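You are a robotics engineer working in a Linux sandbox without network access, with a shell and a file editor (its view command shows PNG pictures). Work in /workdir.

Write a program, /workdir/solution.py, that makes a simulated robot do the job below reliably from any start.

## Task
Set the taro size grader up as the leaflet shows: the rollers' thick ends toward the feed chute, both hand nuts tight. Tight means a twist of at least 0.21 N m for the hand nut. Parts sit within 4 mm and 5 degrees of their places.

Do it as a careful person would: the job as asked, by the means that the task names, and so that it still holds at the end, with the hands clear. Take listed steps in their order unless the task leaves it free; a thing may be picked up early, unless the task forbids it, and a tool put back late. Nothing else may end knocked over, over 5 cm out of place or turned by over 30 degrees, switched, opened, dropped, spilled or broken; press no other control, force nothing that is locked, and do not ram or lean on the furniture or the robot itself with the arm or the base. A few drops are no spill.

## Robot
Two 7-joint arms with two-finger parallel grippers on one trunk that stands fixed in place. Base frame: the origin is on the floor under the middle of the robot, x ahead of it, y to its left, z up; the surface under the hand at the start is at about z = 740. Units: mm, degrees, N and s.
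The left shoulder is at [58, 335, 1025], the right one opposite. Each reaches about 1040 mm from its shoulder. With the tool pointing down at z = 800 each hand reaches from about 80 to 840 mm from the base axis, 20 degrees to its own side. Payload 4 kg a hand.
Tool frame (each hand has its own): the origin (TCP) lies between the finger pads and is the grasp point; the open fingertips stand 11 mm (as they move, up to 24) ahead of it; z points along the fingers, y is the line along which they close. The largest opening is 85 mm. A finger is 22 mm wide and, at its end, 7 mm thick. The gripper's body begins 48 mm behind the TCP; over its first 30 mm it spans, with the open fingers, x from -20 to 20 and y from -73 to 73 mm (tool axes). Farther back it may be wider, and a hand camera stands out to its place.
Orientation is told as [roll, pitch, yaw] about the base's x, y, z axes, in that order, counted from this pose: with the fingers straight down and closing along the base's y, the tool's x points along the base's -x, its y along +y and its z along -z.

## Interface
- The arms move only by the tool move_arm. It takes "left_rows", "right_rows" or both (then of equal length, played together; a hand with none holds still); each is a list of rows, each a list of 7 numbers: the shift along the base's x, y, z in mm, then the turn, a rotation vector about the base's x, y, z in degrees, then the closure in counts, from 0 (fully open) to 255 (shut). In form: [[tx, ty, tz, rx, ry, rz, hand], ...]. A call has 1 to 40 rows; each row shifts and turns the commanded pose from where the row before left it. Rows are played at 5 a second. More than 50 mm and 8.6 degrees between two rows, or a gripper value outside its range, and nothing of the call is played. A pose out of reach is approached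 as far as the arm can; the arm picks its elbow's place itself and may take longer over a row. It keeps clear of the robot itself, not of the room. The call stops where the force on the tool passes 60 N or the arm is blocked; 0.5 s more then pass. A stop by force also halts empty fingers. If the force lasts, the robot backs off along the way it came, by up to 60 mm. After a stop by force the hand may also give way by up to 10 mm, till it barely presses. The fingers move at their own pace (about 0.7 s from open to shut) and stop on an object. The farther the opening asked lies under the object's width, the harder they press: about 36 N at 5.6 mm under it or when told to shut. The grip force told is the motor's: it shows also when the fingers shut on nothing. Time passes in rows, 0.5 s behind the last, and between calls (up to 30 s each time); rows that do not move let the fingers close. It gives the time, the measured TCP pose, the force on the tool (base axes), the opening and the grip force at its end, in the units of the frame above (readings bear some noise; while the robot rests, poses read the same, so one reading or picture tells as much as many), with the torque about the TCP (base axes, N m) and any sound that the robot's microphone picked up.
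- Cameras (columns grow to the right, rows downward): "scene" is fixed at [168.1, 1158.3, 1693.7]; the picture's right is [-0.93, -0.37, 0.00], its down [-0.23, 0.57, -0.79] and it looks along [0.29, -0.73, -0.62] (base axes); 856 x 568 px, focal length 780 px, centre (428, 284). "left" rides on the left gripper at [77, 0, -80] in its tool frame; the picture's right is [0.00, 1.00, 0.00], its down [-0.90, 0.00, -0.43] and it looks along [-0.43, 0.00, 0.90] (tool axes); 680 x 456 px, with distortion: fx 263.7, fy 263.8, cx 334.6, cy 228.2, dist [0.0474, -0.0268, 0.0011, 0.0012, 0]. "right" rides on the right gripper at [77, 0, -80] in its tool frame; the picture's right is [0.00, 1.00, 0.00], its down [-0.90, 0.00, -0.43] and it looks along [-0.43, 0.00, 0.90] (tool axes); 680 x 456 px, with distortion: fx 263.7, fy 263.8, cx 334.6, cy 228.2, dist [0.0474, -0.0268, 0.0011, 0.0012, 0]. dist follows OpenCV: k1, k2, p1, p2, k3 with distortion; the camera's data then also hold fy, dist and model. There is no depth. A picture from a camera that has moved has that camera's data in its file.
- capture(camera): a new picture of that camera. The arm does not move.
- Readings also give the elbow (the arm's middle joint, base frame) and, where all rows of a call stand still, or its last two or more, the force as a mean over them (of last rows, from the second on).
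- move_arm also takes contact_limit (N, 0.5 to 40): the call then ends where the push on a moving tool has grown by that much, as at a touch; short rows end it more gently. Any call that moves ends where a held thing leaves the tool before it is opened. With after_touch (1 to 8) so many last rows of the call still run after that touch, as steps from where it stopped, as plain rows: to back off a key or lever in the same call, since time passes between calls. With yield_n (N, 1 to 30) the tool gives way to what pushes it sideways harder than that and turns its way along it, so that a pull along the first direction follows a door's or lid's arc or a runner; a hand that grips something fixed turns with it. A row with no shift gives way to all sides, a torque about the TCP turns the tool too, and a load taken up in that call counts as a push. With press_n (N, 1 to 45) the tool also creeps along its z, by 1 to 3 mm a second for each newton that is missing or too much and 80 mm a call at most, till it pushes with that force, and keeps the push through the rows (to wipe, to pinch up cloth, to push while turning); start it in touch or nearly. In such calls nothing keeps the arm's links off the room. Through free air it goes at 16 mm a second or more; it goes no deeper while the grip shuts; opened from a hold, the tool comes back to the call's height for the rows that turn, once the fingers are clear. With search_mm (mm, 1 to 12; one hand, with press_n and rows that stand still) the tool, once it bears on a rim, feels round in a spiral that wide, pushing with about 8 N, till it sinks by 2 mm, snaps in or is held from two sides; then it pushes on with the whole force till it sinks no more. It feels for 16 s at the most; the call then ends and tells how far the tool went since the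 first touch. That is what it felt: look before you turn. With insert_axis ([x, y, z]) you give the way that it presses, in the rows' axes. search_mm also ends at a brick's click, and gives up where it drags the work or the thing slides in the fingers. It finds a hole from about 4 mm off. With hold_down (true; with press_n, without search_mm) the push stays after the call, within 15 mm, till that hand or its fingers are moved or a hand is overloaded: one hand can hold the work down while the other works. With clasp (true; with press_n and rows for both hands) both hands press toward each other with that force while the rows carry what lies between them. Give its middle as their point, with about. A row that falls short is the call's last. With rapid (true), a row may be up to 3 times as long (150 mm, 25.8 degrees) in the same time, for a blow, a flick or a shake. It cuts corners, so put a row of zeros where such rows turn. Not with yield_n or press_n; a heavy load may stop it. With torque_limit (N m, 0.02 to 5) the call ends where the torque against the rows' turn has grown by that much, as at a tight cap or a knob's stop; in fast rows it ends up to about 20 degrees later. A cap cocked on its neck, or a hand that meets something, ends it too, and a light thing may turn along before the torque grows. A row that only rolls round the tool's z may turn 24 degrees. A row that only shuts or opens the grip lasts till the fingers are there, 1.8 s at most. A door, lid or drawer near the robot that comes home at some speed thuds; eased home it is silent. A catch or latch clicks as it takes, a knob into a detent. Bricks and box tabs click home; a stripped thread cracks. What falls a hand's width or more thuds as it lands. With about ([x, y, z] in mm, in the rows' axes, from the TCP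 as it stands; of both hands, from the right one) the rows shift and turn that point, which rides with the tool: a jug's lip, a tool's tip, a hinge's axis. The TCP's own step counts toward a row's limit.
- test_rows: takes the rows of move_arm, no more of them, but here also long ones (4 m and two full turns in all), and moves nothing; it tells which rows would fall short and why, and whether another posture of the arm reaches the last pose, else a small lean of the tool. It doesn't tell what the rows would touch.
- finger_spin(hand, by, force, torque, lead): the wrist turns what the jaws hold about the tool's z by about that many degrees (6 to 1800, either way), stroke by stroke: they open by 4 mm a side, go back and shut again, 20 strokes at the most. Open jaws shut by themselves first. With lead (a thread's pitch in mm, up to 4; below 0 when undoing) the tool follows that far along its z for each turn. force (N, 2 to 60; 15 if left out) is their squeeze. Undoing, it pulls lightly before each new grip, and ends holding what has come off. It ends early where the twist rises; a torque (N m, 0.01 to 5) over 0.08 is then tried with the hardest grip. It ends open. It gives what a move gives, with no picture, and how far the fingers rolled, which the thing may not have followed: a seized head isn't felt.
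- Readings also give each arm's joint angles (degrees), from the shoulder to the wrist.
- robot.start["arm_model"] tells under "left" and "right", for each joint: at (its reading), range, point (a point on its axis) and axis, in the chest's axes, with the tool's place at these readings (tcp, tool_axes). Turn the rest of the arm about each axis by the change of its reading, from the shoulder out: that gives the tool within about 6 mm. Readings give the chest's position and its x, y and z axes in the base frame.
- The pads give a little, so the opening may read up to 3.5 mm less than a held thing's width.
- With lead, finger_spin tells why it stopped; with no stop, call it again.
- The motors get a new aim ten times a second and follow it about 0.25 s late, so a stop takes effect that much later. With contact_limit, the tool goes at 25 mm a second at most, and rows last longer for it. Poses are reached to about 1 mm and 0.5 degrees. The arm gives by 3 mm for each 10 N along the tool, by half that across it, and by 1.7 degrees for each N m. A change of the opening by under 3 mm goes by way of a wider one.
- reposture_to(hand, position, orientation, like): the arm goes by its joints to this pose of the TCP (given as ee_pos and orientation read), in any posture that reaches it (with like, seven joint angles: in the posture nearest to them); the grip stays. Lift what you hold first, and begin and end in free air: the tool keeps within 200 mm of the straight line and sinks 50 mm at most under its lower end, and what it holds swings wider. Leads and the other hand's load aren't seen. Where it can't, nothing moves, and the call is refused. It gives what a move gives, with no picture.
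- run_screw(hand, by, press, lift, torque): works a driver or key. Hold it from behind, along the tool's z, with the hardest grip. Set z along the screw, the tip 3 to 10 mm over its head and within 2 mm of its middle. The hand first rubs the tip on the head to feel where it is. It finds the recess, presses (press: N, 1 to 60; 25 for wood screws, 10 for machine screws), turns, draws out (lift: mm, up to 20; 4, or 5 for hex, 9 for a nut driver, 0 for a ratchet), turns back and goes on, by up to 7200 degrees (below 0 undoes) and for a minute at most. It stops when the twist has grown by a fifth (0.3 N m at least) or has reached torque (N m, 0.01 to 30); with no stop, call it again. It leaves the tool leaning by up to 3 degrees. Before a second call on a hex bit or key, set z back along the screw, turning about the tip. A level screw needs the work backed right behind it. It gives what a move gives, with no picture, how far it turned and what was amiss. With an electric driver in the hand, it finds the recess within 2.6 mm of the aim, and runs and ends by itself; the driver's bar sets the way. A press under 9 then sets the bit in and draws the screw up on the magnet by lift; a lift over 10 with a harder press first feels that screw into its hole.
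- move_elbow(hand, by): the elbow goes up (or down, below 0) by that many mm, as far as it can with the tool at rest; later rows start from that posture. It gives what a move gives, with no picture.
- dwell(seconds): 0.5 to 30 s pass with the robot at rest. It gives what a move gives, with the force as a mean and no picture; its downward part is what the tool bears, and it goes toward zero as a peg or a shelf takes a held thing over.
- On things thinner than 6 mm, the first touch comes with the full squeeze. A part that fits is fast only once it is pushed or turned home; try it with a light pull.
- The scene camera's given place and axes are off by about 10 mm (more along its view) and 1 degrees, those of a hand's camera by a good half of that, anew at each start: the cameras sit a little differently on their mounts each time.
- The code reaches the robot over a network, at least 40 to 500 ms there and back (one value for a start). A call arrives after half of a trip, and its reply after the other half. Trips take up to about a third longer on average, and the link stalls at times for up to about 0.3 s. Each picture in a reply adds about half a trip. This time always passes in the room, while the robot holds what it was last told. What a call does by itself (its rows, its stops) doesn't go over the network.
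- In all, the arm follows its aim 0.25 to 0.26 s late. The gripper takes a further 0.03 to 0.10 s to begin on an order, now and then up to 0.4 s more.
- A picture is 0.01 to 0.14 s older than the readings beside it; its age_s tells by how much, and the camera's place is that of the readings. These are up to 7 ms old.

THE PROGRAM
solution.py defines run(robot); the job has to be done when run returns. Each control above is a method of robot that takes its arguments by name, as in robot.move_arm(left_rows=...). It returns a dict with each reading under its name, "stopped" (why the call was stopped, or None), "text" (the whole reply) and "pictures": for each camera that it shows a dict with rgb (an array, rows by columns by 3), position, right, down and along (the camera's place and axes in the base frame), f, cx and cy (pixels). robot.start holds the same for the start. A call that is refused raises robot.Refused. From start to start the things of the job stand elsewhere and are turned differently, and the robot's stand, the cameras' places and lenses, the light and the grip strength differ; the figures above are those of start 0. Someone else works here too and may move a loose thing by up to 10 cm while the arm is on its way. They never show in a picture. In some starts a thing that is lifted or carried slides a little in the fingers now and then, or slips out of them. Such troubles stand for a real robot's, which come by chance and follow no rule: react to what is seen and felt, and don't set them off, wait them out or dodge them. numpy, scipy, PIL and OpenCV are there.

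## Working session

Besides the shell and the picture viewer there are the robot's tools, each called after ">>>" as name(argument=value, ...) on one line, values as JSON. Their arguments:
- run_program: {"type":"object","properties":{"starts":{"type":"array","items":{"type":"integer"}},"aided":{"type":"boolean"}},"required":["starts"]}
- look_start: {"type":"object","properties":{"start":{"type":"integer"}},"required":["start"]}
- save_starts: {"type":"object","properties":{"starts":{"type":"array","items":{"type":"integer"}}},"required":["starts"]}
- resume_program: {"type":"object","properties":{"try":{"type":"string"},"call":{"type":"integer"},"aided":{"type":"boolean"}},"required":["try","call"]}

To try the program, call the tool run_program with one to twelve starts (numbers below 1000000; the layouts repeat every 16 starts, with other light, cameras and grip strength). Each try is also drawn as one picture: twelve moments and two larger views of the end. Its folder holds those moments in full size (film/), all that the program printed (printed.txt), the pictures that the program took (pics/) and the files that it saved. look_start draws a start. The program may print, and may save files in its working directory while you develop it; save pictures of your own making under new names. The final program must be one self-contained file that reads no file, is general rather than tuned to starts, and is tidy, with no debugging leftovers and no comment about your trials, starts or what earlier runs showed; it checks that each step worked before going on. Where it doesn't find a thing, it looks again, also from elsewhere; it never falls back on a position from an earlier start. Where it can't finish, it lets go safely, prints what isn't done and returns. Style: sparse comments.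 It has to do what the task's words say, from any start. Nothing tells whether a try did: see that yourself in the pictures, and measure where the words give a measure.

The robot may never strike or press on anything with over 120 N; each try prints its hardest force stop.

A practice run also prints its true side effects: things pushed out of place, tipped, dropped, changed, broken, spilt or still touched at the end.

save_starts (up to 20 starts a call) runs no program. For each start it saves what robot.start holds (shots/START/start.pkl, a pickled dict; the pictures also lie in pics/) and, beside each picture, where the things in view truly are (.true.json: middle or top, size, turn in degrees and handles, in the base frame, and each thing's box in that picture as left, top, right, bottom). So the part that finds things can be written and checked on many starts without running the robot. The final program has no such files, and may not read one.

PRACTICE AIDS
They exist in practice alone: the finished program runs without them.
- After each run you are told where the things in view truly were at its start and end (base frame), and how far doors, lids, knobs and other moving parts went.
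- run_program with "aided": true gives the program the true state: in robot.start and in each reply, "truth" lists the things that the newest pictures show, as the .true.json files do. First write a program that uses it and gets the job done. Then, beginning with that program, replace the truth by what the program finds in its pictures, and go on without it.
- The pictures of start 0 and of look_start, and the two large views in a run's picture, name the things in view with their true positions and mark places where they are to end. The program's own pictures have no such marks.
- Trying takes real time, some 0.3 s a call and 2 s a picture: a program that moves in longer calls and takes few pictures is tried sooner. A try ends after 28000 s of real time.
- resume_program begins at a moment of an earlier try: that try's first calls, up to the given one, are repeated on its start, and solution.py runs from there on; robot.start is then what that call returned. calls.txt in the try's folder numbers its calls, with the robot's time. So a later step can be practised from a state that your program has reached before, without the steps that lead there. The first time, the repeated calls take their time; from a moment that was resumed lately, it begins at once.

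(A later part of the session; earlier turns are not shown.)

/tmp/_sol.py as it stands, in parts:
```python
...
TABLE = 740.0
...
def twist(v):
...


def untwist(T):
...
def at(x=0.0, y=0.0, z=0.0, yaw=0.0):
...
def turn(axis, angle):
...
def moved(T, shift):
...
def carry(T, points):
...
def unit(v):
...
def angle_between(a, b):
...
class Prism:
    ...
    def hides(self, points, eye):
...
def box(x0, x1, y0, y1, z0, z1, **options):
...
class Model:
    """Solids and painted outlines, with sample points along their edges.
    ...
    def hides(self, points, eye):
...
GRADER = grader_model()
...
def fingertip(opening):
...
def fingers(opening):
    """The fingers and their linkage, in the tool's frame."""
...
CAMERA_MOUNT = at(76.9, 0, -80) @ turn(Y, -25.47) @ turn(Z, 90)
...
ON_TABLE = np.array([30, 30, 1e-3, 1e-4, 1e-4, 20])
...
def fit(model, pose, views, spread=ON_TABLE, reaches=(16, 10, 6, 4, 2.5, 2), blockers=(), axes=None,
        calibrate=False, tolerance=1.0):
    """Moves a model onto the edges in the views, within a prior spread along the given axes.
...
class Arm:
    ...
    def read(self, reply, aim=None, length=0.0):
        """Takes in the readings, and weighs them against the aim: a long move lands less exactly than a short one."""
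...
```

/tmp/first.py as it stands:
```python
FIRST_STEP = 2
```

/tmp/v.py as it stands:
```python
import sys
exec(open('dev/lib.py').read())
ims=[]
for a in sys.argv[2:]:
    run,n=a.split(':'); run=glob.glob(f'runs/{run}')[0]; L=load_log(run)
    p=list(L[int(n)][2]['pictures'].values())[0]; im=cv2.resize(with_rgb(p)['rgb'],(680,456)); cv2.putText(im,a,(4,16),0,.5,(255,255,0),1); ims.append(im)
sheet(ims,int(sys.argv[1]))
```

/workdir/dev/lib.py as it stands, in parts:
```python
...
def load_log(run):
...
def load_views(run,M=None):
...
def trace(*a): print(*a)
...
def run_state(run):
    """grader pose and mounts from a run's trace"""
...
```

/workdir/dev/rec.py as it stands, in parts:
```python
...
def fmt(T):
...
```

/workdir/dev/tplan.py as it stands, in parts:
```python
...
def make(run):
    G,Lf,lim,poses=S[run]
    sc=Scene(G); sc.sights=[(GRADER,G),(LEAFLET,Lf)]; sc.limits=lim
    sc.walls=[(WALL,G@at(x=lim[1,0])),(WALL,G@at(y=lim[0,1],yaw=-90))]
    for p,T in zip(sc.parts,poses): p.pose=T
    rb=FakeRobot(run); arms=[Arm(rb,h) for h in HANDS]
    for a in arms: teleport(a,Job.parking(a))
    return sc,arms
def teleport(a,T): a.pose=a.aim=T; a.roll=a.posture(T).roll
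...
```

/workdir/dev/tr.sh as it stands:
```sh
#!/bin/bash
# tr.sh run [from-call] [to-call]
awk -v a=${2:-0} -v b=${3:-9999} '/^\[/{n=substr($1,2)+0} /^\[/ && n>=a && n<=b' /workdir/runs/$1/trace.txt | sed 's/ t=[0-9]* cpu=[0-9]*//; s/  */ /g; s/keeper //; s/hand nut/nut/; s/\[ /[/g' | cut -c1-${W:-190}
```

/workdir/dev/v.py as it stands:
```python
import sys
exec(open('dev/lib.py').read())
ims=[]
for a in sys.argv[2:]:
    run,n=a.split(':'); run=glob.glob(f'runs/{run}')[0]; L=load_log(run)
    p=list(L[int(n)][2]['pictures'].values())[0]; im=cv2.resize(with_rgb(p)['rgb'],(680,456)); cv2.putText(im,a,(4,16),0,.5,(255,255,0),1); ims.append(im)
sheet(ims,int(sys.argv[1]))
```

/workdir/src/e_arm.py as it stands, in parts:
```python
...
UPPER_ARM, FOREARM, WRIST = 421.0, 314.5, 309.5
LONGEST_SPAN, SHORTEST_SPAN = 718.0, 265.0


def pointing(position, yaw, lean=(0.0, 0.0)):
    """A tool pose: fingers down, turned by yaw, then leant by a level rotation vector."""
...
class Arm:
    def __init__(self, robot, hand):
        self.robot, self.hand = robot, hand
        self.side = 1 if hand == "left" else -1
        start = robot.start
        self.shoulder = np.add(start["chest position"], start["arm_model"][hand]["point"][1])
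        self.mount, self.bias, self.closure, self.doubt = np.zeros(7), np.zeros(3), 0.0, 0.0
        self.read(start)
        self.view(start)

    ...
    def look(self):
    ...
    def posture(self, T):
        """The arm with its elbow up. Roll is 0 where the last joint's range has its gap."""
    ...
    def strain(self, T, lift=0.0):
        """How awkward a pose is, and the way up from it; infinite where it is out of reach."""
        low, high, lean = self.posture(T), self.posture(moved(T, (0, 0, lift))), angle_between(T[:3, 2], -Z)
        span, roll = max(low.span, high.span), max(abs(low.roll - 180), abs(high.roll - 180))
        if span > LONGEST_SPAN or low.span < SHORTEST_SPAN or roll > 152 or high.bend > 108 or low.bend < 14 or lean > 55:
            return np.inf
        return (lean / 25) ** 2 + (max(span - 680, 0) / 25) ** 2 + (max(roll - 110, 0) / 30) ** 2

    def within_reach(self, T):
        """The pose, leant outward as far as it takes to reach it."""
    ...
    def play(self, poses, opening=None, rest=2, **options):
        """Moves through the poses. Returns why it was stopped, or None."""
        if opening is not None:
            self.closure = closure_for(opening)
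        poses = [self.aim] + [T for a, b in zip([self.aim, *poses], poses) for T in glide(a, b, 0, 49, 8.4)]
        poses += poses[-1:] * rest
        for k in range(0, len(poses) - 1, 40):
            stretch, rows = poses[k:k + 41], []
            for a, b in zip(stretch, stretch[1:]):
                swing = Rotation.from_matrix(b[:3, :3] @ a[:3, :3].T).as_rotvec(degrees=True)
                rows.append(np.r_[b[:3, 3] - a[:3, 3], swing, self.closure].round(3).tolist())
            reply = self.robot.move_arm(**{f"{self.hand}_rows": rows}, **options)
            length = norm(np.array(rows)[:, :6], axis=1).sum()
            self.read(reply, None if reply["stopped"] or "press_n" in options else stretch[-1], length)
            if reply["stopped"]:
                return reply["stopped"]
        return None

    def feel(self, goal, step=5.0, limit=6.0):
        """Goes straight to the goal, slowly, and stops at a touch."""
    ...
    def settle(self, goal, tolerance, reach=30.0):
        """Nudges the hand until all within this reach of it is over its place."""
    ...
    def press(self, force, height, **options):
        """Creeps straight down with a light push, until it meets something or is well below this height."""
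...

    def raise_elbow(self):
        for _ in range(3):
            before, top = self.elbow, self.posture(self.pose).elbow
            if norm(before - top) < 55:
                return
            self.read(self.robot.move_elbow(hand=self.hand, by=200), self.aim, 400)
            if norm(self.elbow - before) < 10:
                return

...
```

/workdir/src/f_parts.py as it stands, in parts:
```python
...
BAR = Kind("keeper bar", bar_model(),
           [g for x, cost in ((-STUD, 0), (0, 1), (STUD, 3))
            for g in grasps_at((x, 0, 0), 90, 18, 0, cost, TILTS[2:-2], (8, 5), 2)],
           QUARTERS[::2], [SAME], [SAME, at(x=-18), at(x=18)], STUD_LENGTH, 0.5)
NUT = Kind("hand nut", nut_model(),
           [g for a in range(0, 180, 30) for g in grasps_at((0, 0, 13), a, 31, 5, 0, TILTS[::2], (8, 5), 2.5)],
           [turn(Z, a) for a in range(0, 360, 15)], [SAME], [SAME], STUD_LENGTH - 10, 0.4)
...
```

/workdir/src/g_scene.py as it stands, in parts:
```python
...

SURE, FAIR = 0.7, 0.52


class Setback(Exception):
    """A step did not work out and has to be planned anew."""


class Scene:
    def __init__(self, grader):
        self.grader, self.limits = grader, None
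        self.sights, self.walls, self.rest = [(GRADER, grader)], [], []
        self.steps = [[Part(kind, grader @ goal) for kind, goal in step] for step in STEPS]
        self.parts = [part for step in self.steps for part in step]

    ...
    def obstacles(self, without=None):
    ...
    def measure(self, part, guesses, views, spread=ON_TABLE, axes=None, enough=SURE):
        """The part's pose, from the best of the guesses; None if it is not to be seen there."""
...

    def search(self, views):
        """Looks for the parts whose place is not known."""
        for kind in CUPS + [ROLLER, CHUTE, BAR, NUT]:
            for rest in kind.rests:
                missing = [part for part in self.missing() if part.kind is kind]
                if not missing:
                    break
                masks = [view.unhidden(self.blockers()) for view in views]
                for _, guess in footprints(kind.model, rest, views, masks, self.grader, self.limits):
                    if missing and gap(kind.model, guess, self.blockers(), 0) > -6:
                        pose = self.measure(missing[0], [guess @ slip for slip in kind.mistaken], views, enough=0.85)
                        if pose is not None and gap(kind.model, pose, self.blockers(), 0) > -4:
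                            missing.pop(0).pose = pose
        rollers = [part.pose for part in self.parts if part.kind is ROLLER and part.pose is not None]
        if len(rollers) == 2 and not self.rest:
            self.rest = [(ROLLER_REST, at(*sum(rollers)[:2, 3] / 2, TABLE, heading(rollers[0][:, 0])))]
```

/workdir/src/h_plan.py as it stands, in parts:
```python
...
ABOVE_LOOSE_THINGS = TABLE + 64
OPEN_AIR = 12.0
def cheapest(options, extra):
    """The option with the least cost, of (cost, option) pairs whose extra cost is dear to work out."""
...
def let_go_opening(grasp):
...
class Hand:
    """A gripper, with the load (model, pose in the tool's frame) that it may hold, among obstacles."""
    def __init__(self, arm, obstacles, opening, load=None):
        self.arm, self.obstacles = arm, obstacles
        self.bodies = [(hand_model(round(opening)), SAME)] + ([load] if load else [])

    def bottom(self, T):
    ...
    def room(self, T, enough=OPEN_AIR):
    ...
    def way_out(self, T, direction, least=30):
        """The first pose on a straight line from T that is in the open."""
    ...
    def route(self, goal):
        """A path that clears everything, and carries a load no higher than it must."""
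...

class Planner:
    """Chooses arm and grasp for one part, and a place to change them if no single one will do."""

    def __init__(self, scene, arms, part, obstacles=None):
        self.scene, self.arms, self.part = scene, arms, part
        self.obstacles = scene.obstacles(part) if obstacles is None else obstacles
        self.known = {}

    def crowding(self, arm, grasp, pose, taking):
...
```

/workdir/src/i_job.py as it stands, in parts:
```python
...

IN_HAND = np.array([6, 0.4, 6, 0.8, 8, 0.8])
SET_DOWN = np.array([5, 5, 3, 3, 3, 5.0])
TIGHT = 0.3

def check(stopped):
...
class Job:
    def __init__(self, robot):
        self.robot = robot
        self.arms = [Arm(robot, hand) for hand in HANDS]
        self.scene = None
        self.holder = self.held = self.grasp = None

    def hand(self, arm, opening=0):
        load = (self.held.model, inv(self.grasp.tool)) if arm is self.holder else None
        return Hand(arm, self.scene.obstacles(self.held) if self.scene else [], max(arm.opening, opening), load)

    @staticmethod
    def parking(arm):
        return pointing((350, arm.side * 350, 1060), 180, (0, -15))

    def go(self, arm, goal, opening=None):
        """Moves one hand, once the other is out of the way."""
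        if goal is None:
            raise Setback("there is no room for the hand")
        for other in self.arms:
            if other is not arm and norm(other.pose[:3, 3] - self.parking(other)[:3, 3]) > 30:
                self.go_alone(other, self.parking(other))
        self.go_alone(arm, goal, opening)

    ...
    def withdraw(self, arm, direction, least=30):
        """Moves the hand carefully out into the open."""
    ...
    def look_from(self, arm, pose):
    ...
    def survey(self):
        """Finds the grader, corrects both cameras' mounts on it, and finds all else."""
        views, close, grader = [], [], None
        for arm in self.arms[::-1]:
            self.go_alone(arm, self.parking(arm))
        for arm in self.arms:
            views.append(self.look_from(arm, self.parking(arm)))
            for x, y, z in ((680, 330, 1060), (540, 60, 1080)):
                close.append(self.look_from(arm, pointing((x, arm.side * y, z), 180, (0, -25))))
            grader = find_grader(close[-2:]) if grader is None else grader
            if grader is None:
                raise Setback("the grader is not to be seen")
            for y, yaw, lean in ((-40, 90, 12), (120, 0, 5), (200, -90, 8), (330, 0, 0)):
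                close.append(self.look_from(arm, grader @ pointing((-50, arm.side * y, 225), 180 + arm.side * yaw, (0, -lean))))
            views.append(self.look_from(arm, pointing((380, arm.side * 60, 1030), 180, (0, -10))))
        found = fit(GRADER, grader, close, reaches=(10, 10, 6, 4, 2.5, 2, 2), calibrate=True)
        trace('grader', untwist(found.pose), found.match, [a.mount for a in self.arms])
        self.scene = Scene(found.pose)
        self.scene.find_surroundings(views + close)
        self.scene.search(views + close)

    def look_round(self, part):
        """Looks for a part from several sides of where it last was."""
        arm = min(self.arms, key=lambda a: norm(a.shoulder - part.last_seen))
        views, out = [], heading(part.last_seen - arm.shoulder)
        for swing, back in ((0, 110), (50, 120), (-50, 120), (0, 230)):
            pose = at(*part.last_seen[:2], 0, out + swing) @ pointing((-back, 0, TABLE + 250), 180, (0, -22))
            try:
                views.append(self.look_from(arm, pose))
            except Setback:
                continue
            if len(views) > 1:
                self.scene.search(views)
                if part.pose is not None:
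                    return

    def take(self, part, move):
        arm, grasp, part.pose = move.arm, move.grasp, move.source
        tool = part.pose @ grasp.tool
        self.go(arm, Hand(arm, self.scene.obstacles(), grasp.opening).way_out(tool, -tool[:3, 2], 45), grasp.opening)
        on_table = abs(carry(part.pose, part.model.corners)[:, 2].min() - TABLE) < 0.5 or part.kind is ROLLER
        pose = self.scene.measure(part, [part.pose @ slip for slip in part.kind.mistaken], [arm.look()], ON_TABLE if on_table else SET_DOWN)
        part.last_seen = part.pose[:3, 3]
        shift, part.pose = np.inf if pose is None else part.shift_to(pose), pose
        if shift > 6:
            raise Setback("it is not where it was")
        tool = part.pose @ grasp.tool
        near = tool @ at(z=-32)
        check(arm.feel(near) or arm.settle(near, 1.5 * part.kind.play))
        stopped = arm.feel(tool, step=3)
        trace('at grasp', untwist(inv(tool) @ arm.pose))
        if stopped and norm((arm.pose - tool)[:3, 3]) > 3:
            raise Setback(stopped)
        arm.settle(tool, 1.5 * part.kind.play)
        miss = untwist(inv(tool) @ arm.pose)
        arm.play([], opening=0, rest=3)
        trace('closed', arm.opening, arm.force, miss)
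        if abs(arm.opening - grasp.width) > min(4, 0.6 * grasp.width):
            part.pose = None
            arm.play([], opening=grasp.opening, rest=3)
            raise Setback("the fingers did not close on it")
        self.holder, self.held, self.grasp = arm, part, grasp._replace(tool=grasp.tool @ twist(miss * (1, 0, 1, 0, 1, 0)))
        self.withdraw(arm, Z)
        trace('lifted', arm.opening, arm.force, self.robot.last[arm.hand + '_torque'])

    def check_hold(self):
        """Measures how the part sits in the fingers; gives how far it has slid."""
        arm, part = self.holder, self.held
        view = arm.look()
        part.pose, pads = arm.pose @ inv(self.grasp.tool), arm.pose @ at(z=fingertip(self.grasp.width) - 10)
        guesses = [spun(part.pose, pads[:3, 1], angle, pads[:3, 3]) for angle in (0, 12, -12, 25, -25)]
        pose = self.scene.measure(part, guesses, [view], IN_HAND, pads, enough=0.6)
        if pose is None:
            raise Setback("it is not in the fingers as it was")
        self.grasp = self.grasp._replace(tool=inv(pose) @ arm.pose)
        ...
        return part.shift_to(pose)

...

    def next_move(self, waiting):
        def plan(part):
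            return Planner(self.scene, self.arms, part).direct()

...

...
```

```bash
cd /workdir && python3 - <<'EOF'
exec(open('dev/lib.py').read())
for run in sorted(glob.glob('runs/010_*')):
    L=load_log(run); G,M=run_state(run); print(run,untwist(G)[[0,1,5]])
    for l in open(run+'/trace.txt'):
        m=re.match(r'\[(\d+) .*?\]\s+rate keeper bar \[(.*?)\] (m \S+ w \S+)',l)
        if m and L[int(m[1])][0]=='capture' and float(m[2].split()[2])>800:
            p=np.array(list(map(float,m[2].split()))); c=carry(twist(p),np.array([0,0,5.]))
            t=min((np.array(x['centre']) for x in L[int(m[1])][2]['truth'] if 'bar' in x['name']),key=lambda q:norm(q-c))
            if norm(c-t)<8: print('  ',m[1],L[int(m[1])][1]['camera'],c,'est-true',c-t,m[3])
        if 'local grader' in l: print('        ',l.split('local grader')[1].split(']')[0])
EOF
python3 dev/v.py 2 010_start6:97 010_start0:64 010_start4:100 010_start2:97
```

```text
runs/010_start0 [693.45  25.27   0.03]
   64 left [693.28 202.7  910.76] est-true [-0.72 -0.3  -0.24] m 0.78 w 0.26
   64 left [694.19 202.68 910.45] est-true [ 0.19 -0.32 -0.55] m 0.76 w 0.24
runs/010_start2 [694.55  25.39  -0.05]
   73 left [695.04 204.64 909.57] est-true [ 0.04 -0.36 -0.43] m 0.81 w 0.57
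   73 left [695.52 204.64 909.53] est-true [ 0.52 -0.36 -0.47] m 0.81 w 0.57
          [0.08 0.21 0.15
   82 left [694.56 204.92 870.74] est-true [ 0.56 -0.08  0.74] m 0.84 w 0.68
   97 right [ 692.87 -151.94  909.91] est-true [-0.13  0.06 -0.09] m 0.71 w 0.13
   97 right [ 692.32 -152.02  910.62] est-true [-0.68 -0.02  0.62] m 0.72 w 0.14
   97 right [ 693.31 -151.87  909.28] est-true [ 0.31  0.13 -0.72] m 0.69 w 0.14
   97 right [ 690.07 -152.18  912.09] est-true [-2.93 -0.18  2.09] m 0.71 w 0.14
   97 right [ 694.52 -151.68  907.53] est-true [ 1.52  0.32 -2.47] m 0.67 w 0.14
runs/010_start4 [694.51  24.34  -0.11]
   65 left [698.96 203.67 901.24] est-true [ 5.96 -1.33 -0.76] m 0.75 w 0.49
   65 left [699.3  203.66 901.03] est-true [ 6.3  -1.34 -0.97] m 0.76 w 0.49
   65 left [694.36 203.68 901.61] est-true [ 1.36 -1.32 -0.39] m 0.78 w 0.49
          [ 0.33 -0.58  0.31
   76 left [693.65 203.53 870.04] est-true [ 0.65 -1.47  0.04] m 0.83 w 0.79
runs/010_start6 [693.87  25.98   0.02]
   69 left [693.75 204.74 909.55] est-true [-0.25  0.74 -0.45] m 0.83 w 0.72
          [ 0.1  -0.05  0.07
   75 left [691.57 204.66 870.03] est-true [-2.43  0.66  0.03] m 0.86 w 0.83
   91 left [ 695.56 -153.89  909.54] est-true [ 2.56  1.11 -0.46] m 0.98 w 0.94
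          [0.58 1.01 0.67
   100 left [ 693.63 -152.75  908.81] est-true [ 3.63  1.25 -1.19] m 0.99 w 0.98
          [0.44 0.89 0.96
   114 left [ 694.4  -153.36  909.27] est-true [ 3.4   1.64 -0.73] m 1.00 w 1.00
          [0.61 0.93 0.83
   125 left [ 694.3  -153.55  908.58] est-true [ 4.3   1.45 -1.42] m 0.99 w 0.98
          [0.37 0.83 0.72
runs/010_start8 [694.49  25.42  -0.04]
   60 left [693.36 204.4  904.62] est-true [ 1.36  0.4  -0.38] m 0.83 w 0.64
          [0.38 0.15 0.02
   74 left [694.2  204.27 870.39] est-true [0.2  0.27 0.39] m 0.86 w 0.76
   86 right [ 693.92 -153.47  909.52] est-true [-0.08  0.53 -1.48] m 0.65 w 0.15
   86 right [ 693.6  -153.54  910.15] est-true [-0.4   0.46 -0.85] m 0.66 w 0.15
   86 right [ 694.39 -153.35  908.5 ] est-true [ 0.39  0.65 -2.5 ] m 0.66 w 0.16
   86 right [ 690.99 -153.85  912.64] est-true [-3.01  0.15  1.64] m 0.66 w 0.14
   86 right [ 695.61 -153.09  906.37] est-true [ 1.61  0.91 -4.63] m 0.63 w 0.15
runs/010_start9 [693.95  24.45  -0.02]
   66 left [693.34 203.15 903.03] est-true [-0.66 -0.85  0.03] m 0.77 w 0.55
          [ 0.03 -0.22 -0.  
   80 left [694.16 203.59 870.03] est-true [ 0.16 -1.41  0.03] m 0.90 w 0.66Traceback (most recent call last):
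  File "/workdir/dev/v.py", line 6, in <module>
    p=list(L[int(n)][2]['pictures'].values())[0]; im=cv2.resize(with_rgb(p)['rgb'],(680,456)); cv2.putText(im,a,(4,16),0,.5,(255,255,0),1); ims.append(im)
      ~~~~~~~~~~~~~~~~~~~~~~~~~~~~~~~~~~~~~~~^^^
IndexError: list index out of range
```

```bash
cd /workdir && for s in 2 4 8 9; do echo == $s; dev/tr.sh 010_start$s 57 | grep -v 'rate.* 740\. \|at grasp\|lifted\|opened' | tail -n 13 | cut -c1-130; done
```

```text
== 2
[77] over [-0.18 0.13 -0.31] [-0.03 -0.08 -0.13] [0.1 0.9 -2. ]
[79] down [0.02 0.53 -0.21] [0.07 -0.08 -0.13] [-0.1 0.1 3.3] [0.01, 0.06, 0.0]
[82] rate bar [694.67 204.93 865.74 0.11 -1.21 -0.09] m 0.84 w 0.68 c 0.41 n 154 delta [-0.03 0.55 0.44 0.11 -1.21 -0.04]
[82] RESULT bar True [-0.03 0.55 0.44 0.11 -1.21 -0.04]
[82] PLAN bar right seat (413,3,765 y-68 l0,0) -> (624,-153,891 y179 l0,0) 34
[93] closed 18.1 [-0.4 0.7 -0.5] [0.06 -0.37 0.53 -0.2 0.4 0.1 ]
[97] rate bar [692.87 -151.94 904.91 0.05 -0.05 -0.06] m 0.71 w 0.13 c 0.22 n 117 delta [-1.01 0.07 -0.64 0. -0.23 0. ]
[97] rate bar [692.41 -152.01 905.62 0.06 -0.99 -0.16] m 0.72 w 0.14 c 0.23 n 117 delta [-5.33 -0.01 -13.91 0. 10.84 -0.1 ]
[97] rate bar [693.24 -151.87 904.28 0.04 0.78 0.03] m 0.69 w 0.14 c 0.21 n 117 delta [0.51 0.13 13.4 -0.01 -11.4 0.09]
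[97] rate bar [690.38 -152.17 907.1 0.09 -3.61 -0.4 ] m 0.71 w 0.14 c 0.21 n 117 delta [-13.91 -0.17 -25.57 -0.03 21.22 -0.34]
[97] rate bar [694.25 -151.68 902.54 0.04 3.06 0.25] m 0.67 w 0.14 c 0.22 n 119 delta [-0.08 0.32 28.03 -0.07 -22.12 0.31]
[97] SETBACK it is not in the fingers as it was
[98] Traceback (most recent call last):
== 4
[89] * move_arm {'contact_limit': 6} right hand out of reach, approached as far as the arm can: row 1 (row 1: the arm would meet t
[90] * move_arm {'contact_limit': 6.0} right hand out of reach, approached as far as the arm can: row 3 (row 3: the arm would meet
[91] * move_arm {'contact_limit': 6} right hand out of reach, approached as far as the arm can: row 1 (row 1: the arm would meet t
[92] * move_arm {'contact_limit': 6} right hand out of reach, approached as far as the arm can: row 1 (row 1: the arm would meet t
[93] * move_arm {'contact_limit': 6} right hand out of reach, approached as far as the arm can: row 1 (row 1: the arm would meet t
[94] * move_arm {'contact_limit': 6} right hand out of reach, approached as far as the arm can: row 1 (row 1: the arm would meet t
[95] * move_arm {'contact_limit': 6} right hand out of reach, approached as far as the arm can: row 1 (row 1: the arm would meet t
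[96] * move_arm {'contact_limit': 6} right hand out of reach, approached as far as the arm can: row 1 (row 1: the arm would meet t
[97] * move_arm {'contact_limit': 6} right hand out of reach, approached as far as the arm can: row 1 (row 1: the arm would meet t
[98] * move_arm {'contact_limit': 6} right hand out of reach, approached as far as the arm can: row 1 (row 1: the arm would meet t
[99] closed 0.1 [0. -1. -0.8] [-13.18 21.38 -87.94 -0.39 -0.49 2.17]
[100] SETBACK the fingers did not close on it
[101] Traceback (most recent call last):
== 8
[69] over [0.29 0.08 0.2 ] [-0.01 0.12 0.15] [0.5 -0.6 -0.7]
[71] down [-0.01 -0.22 -0.4 ] [0.01 0.12 -0.14] [0.6 0.5 2.1] [-0.05, -0.25, -0.01]
[74] rate bar [694.3 204.28 865.39 0.07 -1.11 0.09] m 0.86 w 0.76 c 0.50 n 160 delta [-0.3 -0.14 0.09 0.07 -1.11 0.13]
[74] RESULT bar True [-0.3 -0.14 0.09 0.07 -1.11 0.13]
[74] PLAN bar right seat (399,158,765 y-40 l0,0) -> (624,-153,891 y179 l0,0) 34
[81] closed 17.9 [0.2 0.8 0.5] [-0.23 -0.01 0.06 -0.2 0.2 -0.03]
[86] rate bar [693.91 -153.47 904.52 -0.01 0.17 0.25] m 0.65 w 0.15 c 0.15 n 113 delta [-0.93 0.26 -1. 0.05 0.24 0.06]
[86] rate bar [693.65 -153.54 905.15 -0. -0.59 0.17] m 0.66 w 0.15 c 0.16 n 111 delta [-5.25 0.19 -14.45 0.05 11.48 -0.03]
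[86] rate bar [694.27 -153.35 903.5 -0.01 1.36 0.39] m 0.66 w 0.16 c 0.15 n 113 delta [0.81 0.38 12.76 0.03 -10.57 0.21]
[86] rate bar [691.36 -153.85 907.65 0.05 -4.29 -0.21] m 0.66 w 0.14 c 0.17 n 111 delta [-13.87 -0.12 -25.14 0.01 20.78 -0.42]
[86] rate bar [695.25 -153.09 901.38 -0.01 4.09 0.68] m 0.63 w 0.15 c 0.16 n 115 delta [0.6 0.64 27.2 -0.06 -20.85 0.5 ]
[86] SETBACK it is not in the fingers as it was
[87] Traceback (most recent call last):
== 9
[93] * move_arm {'contact_limit': 6} right hand out of reach, approached as far as the arm can: row 1 (row 1: the arm would meet t
[94] * move_arm {'contact_limit': 6.0} right hand out of reach, approached as far as the arm can: row 2 (row 2: the arm would meet
[95] * move_arm {'contact_limit': 6} right hand out of reach, approached as far as the arm can: row 1 (row 1: the arm would meet t
[96] * move_arm {'contact_limit': 6} right hand out of reach, approached as far as the arm can: row 1 (row 1: the arm would meet t
[97] * move_arm {'contact_limit': 6} right hand out of reach, approached as far as the arm can: row 1 (row 1: the arm would meet t
[98] * move_arm {'contact_limit': 6} right hand out of reach, approached as far as the arm can: row 1 (row 1: the arm would meet t
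[99] * move_arm {'contact_limit': 6} right hand out of reach, approached as far as the arm can: row 1 (row 1: the arm would meet t
[100] * move_arm {'contact_limit': 6} right hand out of reach, approached as far as the arm can: row 1 (row 1: the arm would meet 
[101] * move_arm {'contact_limit': 6} right hand out of reach, approached as far as the arm can: row 1 (row 1: the arm would meet 
[102] * move_arm {'contact_limit': 6} right hand out of reach, approached as far as the arm can: row 1 (row 1: the arm would meet 
[103] closed 0.0 [-0.5 0.1 0.8] [-15.3 5.88 -64.59 -0.62 0.09 1.67]
[104] SETBACK the fingers did not close on it
[105] Traceback (most recent call last):
```

```bash
cd /workdir && W=420 dev/tr.sh 010_start4 76 82 | grep -v rate; W=330 dev/tr.sh 010_start9 80 87 | grep -v rate; python3 dev/v.py 2 010_start6:97 010_start0:64 010_start6:91 010_start2:97
```

```text
[76] RESULT bar True [-1.23 0.22 -0.26 0.39 0.5 -0.07]
[76] PLAN bar right seat (401,385,767 y-136 l15,-16) -> (615,-154,893 y179 l0,-22) 34
[79] * move_arm {} right hand out of reach, approached as far as the arm can: row 16 (row 16: the arm would meet the other arm; short by 15.0 mm and 1.0 degrees)
[81] * move_arm {'contact_limit': 6.0} right hand out of reach, approached as far as the arm can: row 1 (row 1: the arm would meet the other arm; short by 5.0 mm and 0.0 degrees)
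[82] * move_arm {'contact_limit': 6} right hand out of reach, approached as far as the arm can: row 1 (row 1: the arm would meet the other arm; short by 34.0 mm and 1.0 degrees)
[80] RESULT bar True [0.18 0.14 -0.27 -0.02 -0.6 -0.05]
[80] PLAN bar right seat (395,304,766 y-113 l6,-3) -> (620,-154,892 y179 l0,-7) 34
[83] * move_arm {} right hand out of reach, approached as far as the arm can: row 2 (row 2: the arm would meet the other arm; short by 22.0 mm and 2.0 degrees)
[85] * move_arm {'contact_limit': 6.0} right hand out of reach, approached as far as the arm can: row 3 (row 3: the arm would meet the other arm; short by 5.0 mm and 0.0 degrees)
[86] * move_arm {'contact_limit': 6} right hand out of reach, approached as far as the arm can: row 1 (row 1: the arm would meet the other arm; short by 36.0 mm and 2.0 degrees)
[87] * move_arm {'contact_limit': 6} right hand out of reach, approached as far as the arm can: row 1 (row 1: the arm would meet the other arm; short by 37.0 mm and 2.0 degrees)
```

View /tmp/a.png

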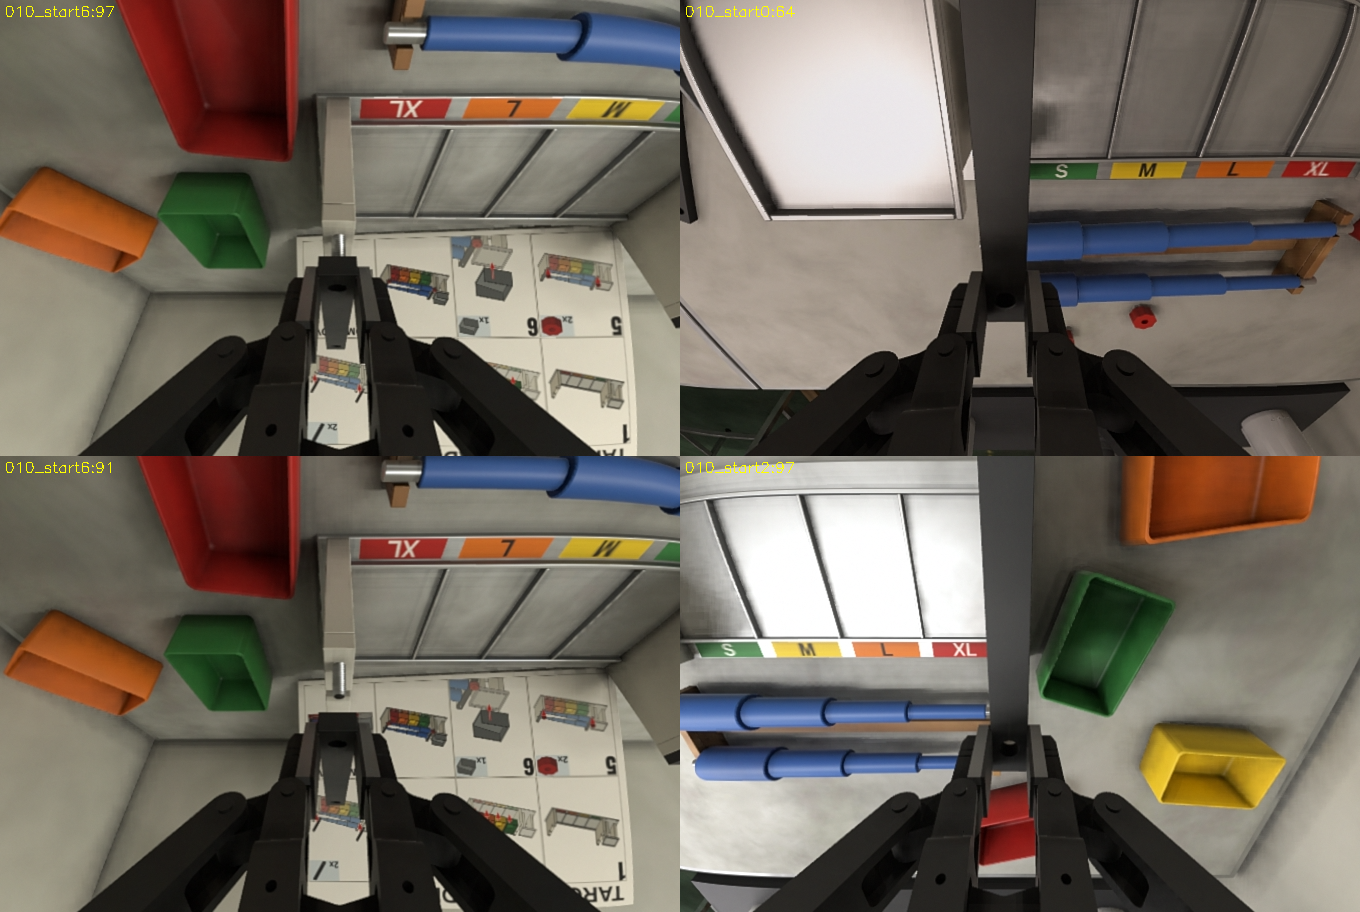

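```bash
cd /workdir && cat > /tmp/c1.py <<'EOF'
import sys
exec(open('dev/lib.py').read())
for run in sys.argv[1:]:
    G,M0=run_state(run); V,M=load_views(run); vs=list(V.values())[:16]
    print(run,'joint',untwist(G)[[0,1,5]])
    for h,sub in (('left',vs[1:7]),('right',vs[9:15])):
        M[h][:]=M0[h]
        r=fit(GRADER,G,sub,np.array([3,3,2,.2,.2,.5]),reaches=(4,2.5,2,2),calibrate=True)
        print('   ',h,untwist(r.pose),'match %.2f'%r.match,'dmount',M[h][:6]-M0[h][:6])
EOF
export OMP_NUM_THREADS=1 OPENBLAS_NUM_THREADS=1; python3 /tmp/c1.py runs/010_start{0,2,4} > /tmp/o1 & python3 /tmp/c1.py runs/010_start{6,8,9} > /tmp/o2; wait; cat /tmp/o1 /tmp/o2
```

```text
runs/010_start0 joint [693.45  25.27   0.03]
    left [693.08  25.3  741.03  -0.05  -0.04  -0.01] match 0.84 dmount [-0.28  0.76 -0.76  0.06  0.02  0.05]
    right [693.76  25.26 739.11  -0.11  -0.04   0.01] match 0.83 dmount [-0.08 -0.64  0.77 -0.02  0.01  0.02]
runs/010_start2 joint [694.55  25.39  -0.05]
    left [695.25  24.97 740.9   -0.03  -0.13   0.11] match 0.81 dmount [ 0.2   0.6  -0.53  0.12  0.07 -0.08]
    right [694.17  25.39 739.78  -0.05  -0.11  -0.  ] match 0.82 dmount [-0.24  0.17  0.12  0.02  0.05 -0.06]
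runs/010_start4 joint [694.51  24.34  -0.11]
    left [694.95  23.56 741.36  -0.08  -0.06  -0.  ] match 0.79 dmount [ 0.34  0.79 -0.82  0.13  0.05 -0.03]
    right [694.5   24.84 738.53  -0.07  -0.14  -0.03] match 0.86 dmount [-0.45 -1.19  0.89 -0.12  0.04 -0.03]
runs/010_start6 joint [693.87  25.98   0.02]
    left [693.95  25.99 740.81  -0.09  -0.04   0.06] match 0.82 dmount [-0.17  0.53 -0.28  0.06  0.03 -0.01]
    right [693.81  25.63 738.97  -0.06   0.01   0.03] match 0.81 dmount [ 0.02 -0.58  0.81 -0.05  0.03 -0.  ]
runs/010_start8 joint [694.49  25.42  -0.04]
    left [695.11  25.33 740.04  -0.06  -0.05   0.08] match 0.81 dmount [ 0.01 -0.04  0.24  0.03  0.05 -0.08]
    right [693.94  25.15 739.74  -0.08  -0.01   0.06] match 0.79 dmount [-0.12  0.01  0.02 -0.02  0.06 -0.06]
runs/010_start9 joint [693.95  24.45  -0.02]
    left [694.26  23.78 740.97  -0.1   -0.08   0.03] match 0.82 dmount [-0.03  0.29 -0.61  0.04  0.09 -0.02]
    right [693.88  24.85 739.98  -0.05  -0.05  -0.03] match 0.85 dmount [-0.37 -0.01 -0.28 -0.01  0.04 -0.01]
```

```bash
cd /workdir && python3 - <<'EOF'
s=open('src/e_arm.py').read()
s=s.replace('''        if span > LONGEST_SPAN or low.span < SHORTEST_SPAN or roll > 152 or high.bend > 108 or low.bend < 14 or lean > 55:
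            return np.inf
        return (lean / 25) ** 2 + (max(span - 680, 0) / 25) ** 2 + (max(roll - 110, 0) / 30) ** 2
''','''        across = -self.side * T[1, 3]
        if (span > LONGEST_SPAN or low.span < SHORTEST_SPAN or high.bend > 108 or low.bend < 14
                or roll > 152 or lean > 55 or across > 280):
            return np.inf
        return sum(max(excess, 0) ** 2 for excess in (lean / 25, (span - 680) / 25, (roll - 110) / 30, (across - 120) / 100))
''')
s=s.replace('''            self.read(reply, None if reply["stopped"] or "press_n" in options else stretch[-1], length)
            if reply["stopped"]:
                return reply["stopped"]
''','''            self.read(reply, None if reply["stopped"] or "press_n" in options else stretch[-1], length)
            if reply["stopped"]:
                return reply["stopped"]
            if "out of reach" in reply["text"] and norm(untwist(inv(self.pose) @ stretch[-1])) > 6 + 0.02 * length:
                return "the arm fell short"
''')
s=s.replace('''    def raise_elbow(self):''','''    def body(self):
        """The hand and forearm at the parking place, as obstacles for the other arm."""
        elbow, wrist, *_ = self.posture(self.parking)
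        swing = Rotation.align_vectors([elbow - wrist], [Z])[0].as_rotvec(degrees=True)
        return [(HAND_SPACE, self.parking), (FOREARM_SPACE, twist(np.r_[wrist, swing]))]

    def raise_elbow(self):''')
s=s.replace('''        self.mount, self.bias, self.closure''','''        self.parking = pointing((290, self.side * 400, 1060), 180, (0, -15))
        self.mount, self.bias, self.closure''')
s=s.replace('''LONGEST_SPAN, SHORTEST_SPAN = 718.0, 265.0
''','''LONGEST_SPAN, SHORTEST_SPAN = 718.0, 265.0
HAND_SPACE = Model([box(-80, 120, -100, 100, -WRIST - 70, 35, drawn=False)])
FOREARM_SPACE = Model([box(-80, 80, -80, 80, -70, FOREARM + 70, drawn=False)])
''')
s=s.replace('''        self.robot, self.hand = robot, hand
''','''        self.robot, self.hand, self.neighbour = robot, hand, []
''')
open('src/e_arm.py','w').write(s)

s=open('src/h_plan.py').read()
s=s.replace("        self.arm, self.obstacles = arm, obstacles\n        self.bodies","        self.arm, self.obstacles = arm, obstacles + arm.neighbour\n        self.bodies")
s=s.replace('''class Planner:''','''def viewpoint(arm, scene, centre, distance, earlier):
    """A pose from which the hand's camera sees a point, and from another side than in the earlier views."""
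    hand, options = Hand(arm, scene.obstacles(), 85), []
    sides = [unit(view.pose()[:3, 3] - centre) for view in earlier]
    for yaw, tilt, extra in itertools.product(range(0, 360, 30), (25, 10, -10), (0, 50)):
        T = arm.within_reach(pointing(centre, yaw) @ turn(Y, -tilt) @ at(-25, 0, -distance - extra))
        eye = (T @ CAMERA_MOUNT)[:3, 3]
        apart = min((angle_between(eye - centre, side) for side in sides), default=45)
        cost = arm.strain(T) / 2 + abs(arm.posture(T).roll - arm.roll) / 120 + extra / 60 + max(45 - apart, 0) / 8
        options.append((cost, (T, eye)))

    def hindrance(option):
        T, eye = option
        if hand.bottom(T) < ABOVE_LOOSE_THINGS or hand.room(T) < OPEN_AIR:
            return np.inf
        return 5 * any(model.hides(carry(inv(pose), centre[None] + 8 * Z), carry(inv(pose), eye))[0] for model, pose in scene.sights)

    best = cheapest(options, hindrance)[1]
    return best and best[0]


class Planner:''')
open('src/h_plan.py','w').write(s)

s=open('src/g_scene.py').read()
s=s.replace('''    def __init__(self, grader):
        self.grader, self.limits = grader, None
''','''    def __init__(self, graders):
        """Each arm sees the grader at a slightly different place."""
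        grader = graders["left"] @ twist(untwist(inv(graders["left"]) @ graders["right"]) / 2)
        self.graders, self.grader, self.limits = graders, grader, None
''')
s=s.replace('''    def search(self, views):''','''    def seat(self, part, hand, view):
        """The part's place as this hand sees it from close by."""
        found = fit(GRADER, self.graders[hand], [view], AS_BOLTED, (3, 2, 2), self.blockers()[1:], at(*part.goal[:3, 3]))
        trace('   local grader', (found.pose @ inv(self.grader) @ part.goal - part.goal)[:3, 3], 'prior', (self.graders[hand] @ inv(self.grader) @ part.goal - part.goal)[:3, 3], found.match, found.count)
        return (found.pose if found.match > 0.5 else self.graders[hand]) @ inv(self.grader) @ part.goal

    def in_hand(self, part, view, pads):
        """Where a held part is: it can slide between the pads and turn about the line between them."""
        blockers = self.blockers(part)
        fast = fit(part.model, part.pose, [view], HELD_FAST, (3, 2, 2), blockers, pads)
        trace('  fast', part.kind.name, untwist(inv(part.pose) @ fast.pose), 'm %.2f w %.2f n %d' % fast[1:])
        if fast.match + fast.weakest > 1.3:
            return fast.pose
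        guesses = [pads @ turn(Y, angle) @ inv(pads) @ part.pose for angle in (0, 8, -8, 18, -18, 30, -30)]
        slid = max((fit(part.model, guess, [view], SLID, (8, 5, 3, 2, 2), blockers, pads) for guess in guesses),
                   key=lambda f: f.match + f.weakest / 2)
        trace('  slid', part.kind.name, untwist(inv(part.pose) @ slid.pose), 'm %.2f w %.2f n %d' % slid[1:])
        best = slid if slid.match > fast.match + 0.08 else fast
        return best.pose if best.match > 0.5 else None

    def search(self, views):''')
s=s.replace('''SURE, FAIR = 0.7, 0.52
''','''SURE, FAIR = 0.7, 0.52
AS_BOLTED = np.array([0.5, 0.5, 0.3, 0.01, 0.01, 0.08])
HELD_FAST = np.array([0.25, 0.3, 0.25, 0.3, 0.3, 0.3])
SLID = np.array([6, 0.4, 6, 0.8, 8, 0.8])
SET_DOWN = np.array([5, 5, 3, 3, 3, 5.0])
''')
open('src/g_scene.py','w').write(s)

s=open('src/i_job.py').read()
s=s.replace('''IN_HAND = np.array([6, 0.4, 6, 0.8, 8, 0.8])
SET_DOWN = np.array([5, 5, 3, 3, 3, 5.0])
''','')
s=s.replace('''        self.scene = None
        self.holder''','''        for arm, other in zip(self.arms, self.arms[::-1]):
            arm.neighbour = other.body()
        self.scene = None
        self.holder''')
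a=s.index('    @staticmethod'); b=s.index('    def go(self')
s=s[:a]+s[b:]
s=s.replace('self.parking(other)','other.parking').replace('self.parking(arm)','arm.parking')
a=s.index("        found = fit(GRADER, grader, close"); b=s.index("        self.scene.find_surroundings")
s=s[:a]+'''        grader = fit(GRADER, grader, close, reaches=(10, 10, 6, 4, 2.5), calibrate=True).pose
        own = {arm.hand: fit(GRADER, grader, [v for v in close if v.mount is arm.mount], reaches=(2.5, 2, 2), calibrate=True)
               for arm in self.arms}
        self.scene = Scene({hand: found.pose for hand, found in own.items()})
        trace('grader', untwist(self.scene.grader), [a.mount for a in self.arms], [(untwist(f.pose), f.match) for f in own.values()])
'''+s[b:]
s=s.replace("views.append(self.look_from(arm, arm.parking))","views.append(self.look_from(arm, moved(arm.parking, (60, -50 * arm.side, 0))))")
a=s.index('    def look_round'); b=s.index('    def take(')
s=s[:a]+'''    def look_at(self, arm, centre, distance, earlier):
        self.go(arm, viewpoint(arm, self.scene, centre, distance, earlier), 85)
        return arm.look()

    def look_round(self, part):
        """Looks for a part from several sides of where it last was."""
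        arm = min(self.arms, key=lambda a: norm(a.shoulder - part.last_seen))
        views = []
        for distance in (200, 200, 200, 280):
            views.append(self.look_at(arm, np.r_[part.last_seen[:2], TABLE + 20], distance, views))
            if len(views) > 1:
                self.scene.search(views)
                if part.pose is not None:
                    return

'''+s[b:]
a=s.index('    def check_hold'); b=s.index('    def next_move')
s=s[:a]+'''    def check_hold(self, view):
        """Measures how the part sits in the fingers."""
        arm, part = self.holder, self.held
        part.pose = arm.pose @ inv(self.grasp.tool)
        pose = self.scene.in_hand(part, view, arm.pose @ at(z=fingertip(self.grasp.width) - 10))
        if pose is None:
            raise Setback("it is not in the fingers as it was")
        part.pose, self.grasp = pose, self.grasp._replace(tool=inv(pose) @ arm.pose)

    def put(self, target):
        arm, part = self.holder, self.held
        seat, reach = target is part.goal, part.model.radius * 1.2
        self.go(arm, self.hand(arm).way_out(target @ self.grasp.tool, Z))
        for attempt in range(3):
            view = arm.look()
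            self.check_hold(view)
            target = self.scene.seat(part, arm.hand, view) if seat else target
            tool = target @ self.grasp.tool
            over = moved(tool, Z * (part.kind.entry + 3 if seat else 5))
            if over[2, 3] < arm.aim[2, 3] - 30:
                check(arm.settle(moved(tool, Z * (arm.aim[2, 3] - tool[2, 3])), 1.2))
            check(arm.feel(over) or arm.settle(over, part.kind.play if seat else 3, reach))
            trace('over', (arm.pose - over)[:3, 3], untwist(inv(over) @ arm.pose)[3:], arm.force)
            check(arm.press(2.5, tool[2, 3]))
            height = arm.pose[2, 3] - tool[2, 3]
            trace('down', (arm.pose - tool)[:3, 3], untwist(inv(tool) @ arm.pose)[3:], arm.force, self.robot.last[arm.hand + '_torque'])
            if height < 2.5 or not seat or part.kind is NUT:
                break
            if part.kind is BAR and height > 15:
                check(arm.play([], rest=3, press_n=6, search_mm=4, insert_axis=[0, 0, -1]))
                check(arm.press(2.5, tool[2, 3]))
            else:
                check(arm.press(3, tool[2, 3], yield_n=1))
            height = arm.pose[2, 3] - tool[2, 3]
            trace('yielded', (arm.pose - tool)[:3, 3], untwist(inv(tool) @ arm.pose)[3:], arm.force, self.robot.last[arm.hand + '_torque'])
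            if height < 2.5:
                break
            self.withdraw(arm, Z, 10)
        else:
            raise Setback("it does not go in")
        if seat and part.kind is NUT:
            arm.look()
            for k in range(8):
                reply = arm.read(self.robot.finger_spin(hand=arm.hand, by=720, force=15, torque=TIGHT, lead=1.25))
                trace('spin', (arm.pose - tool)[:3, 3], arm.opening, arm.force, arm.roll)
                arm.look()
                if 'twist' in reply['text'] or 'tight' in reply['text']:
                    break
        self.let_go(target, seat)

    def let_go(self, target, seat):
        arm, part = self.holder, self.held
        arm.play([], opening=max(let_go_opening(self.grasp), arm.opening), rest=3)
        trace('opened', arm.opening, arm.force)
        part.pose, part.last_seen, self.holder, self.held = target, target[:3, 3], None, None
        self.withdraw(arm, -arm.pose[:3, 2], 45)
        views = [arm.look()]
        if seat:
            views.append(self.look_at(arm, carry(target, part.model.centre), 70 + 0.4 * part.model.radius, views))
        part.pose = self.scene.measure(part, [target], views, SET_DOWN if seat else ON_TABLE)
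        if part.pose is None:
            raise Setback("it did not stay where it was put")
        miss = untwist(inv(target) @ part.pose)
        part.fitted = seat and norm(miss[:3]) < 3.5 and norm(miss[3:]) < 3.5
        trace('RESULT', part.kind.name, part.fitted, miss)

'''+s[b:]
open('src/i_job.py','w').write(s)
s=open('dev/tplan.py').read()
s=s.replace("Scene(G)","Scene(dict(left=G,right=G))").replace("teleport(a,Job.parking(a))","teleport(a,a.parking); a.neighbour=arms[a is arms[0]].body()")
open('dev/tplan.py','w').write(s)
EOF
cat > /tmp/t5.py <<'EOF'
exec(open('dev/tplan.py').read().split("if __name__")[0])
sc,arms=make('runs/007_start3')
class V:
    def __init__(s,T): s.T=T
    def pose(s): return s.T@CAMERA_MOUNT
for p in sc.parts:
    p.pose=p.goal; a=arms[int(p.goal[1,3]<0)]; c=carry(p.goal,p.model.centre); t=time.time()
    T0=pointing(c+40*Z,180); T=viewpoint(a,sc,c,70+.4*p.model.radius,[V(T0)])
    print(p.kind.name,a.hand,fmt(T),round(time.time()-t,1),len(Hand(a,sc.obstacles(),85).route(T)))
EOF
python3 /tmp/t5.py;  dev/build.sh dev/rec.py /tmp/first.py dev/run1.py
```

```text
red cup right (683,-85,874 y-59 l-21,-12) 0.2 36
orange cup right (676,-7,874 y-30 l-12,-21) 0.3 23
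yellow cup left (699,71,876 y29 l4,-8) 0.2 23
green cup left (683,135,874 y59 l21,-12) 0.2 19
roller left (694,5,1001 y29 l12,-21) 0.3 23
roller left (624,5,1001 y29 l12,-21) 0.3 23
keeper bar left (696,209,977 y59 l8,-4) 0.1 19
keeper bar right (696,-159,977 y-59 l-8,-4) 0.1 19
hand nut left (628,213,965 y59 l8,-4) 0.1 19
hand nut right (629,-163,965 y-59 l-8,-4) 0.1 19
feed chute left (697,280,1002 y59 l8,-4) 0.1 19
1501 solution.py
```

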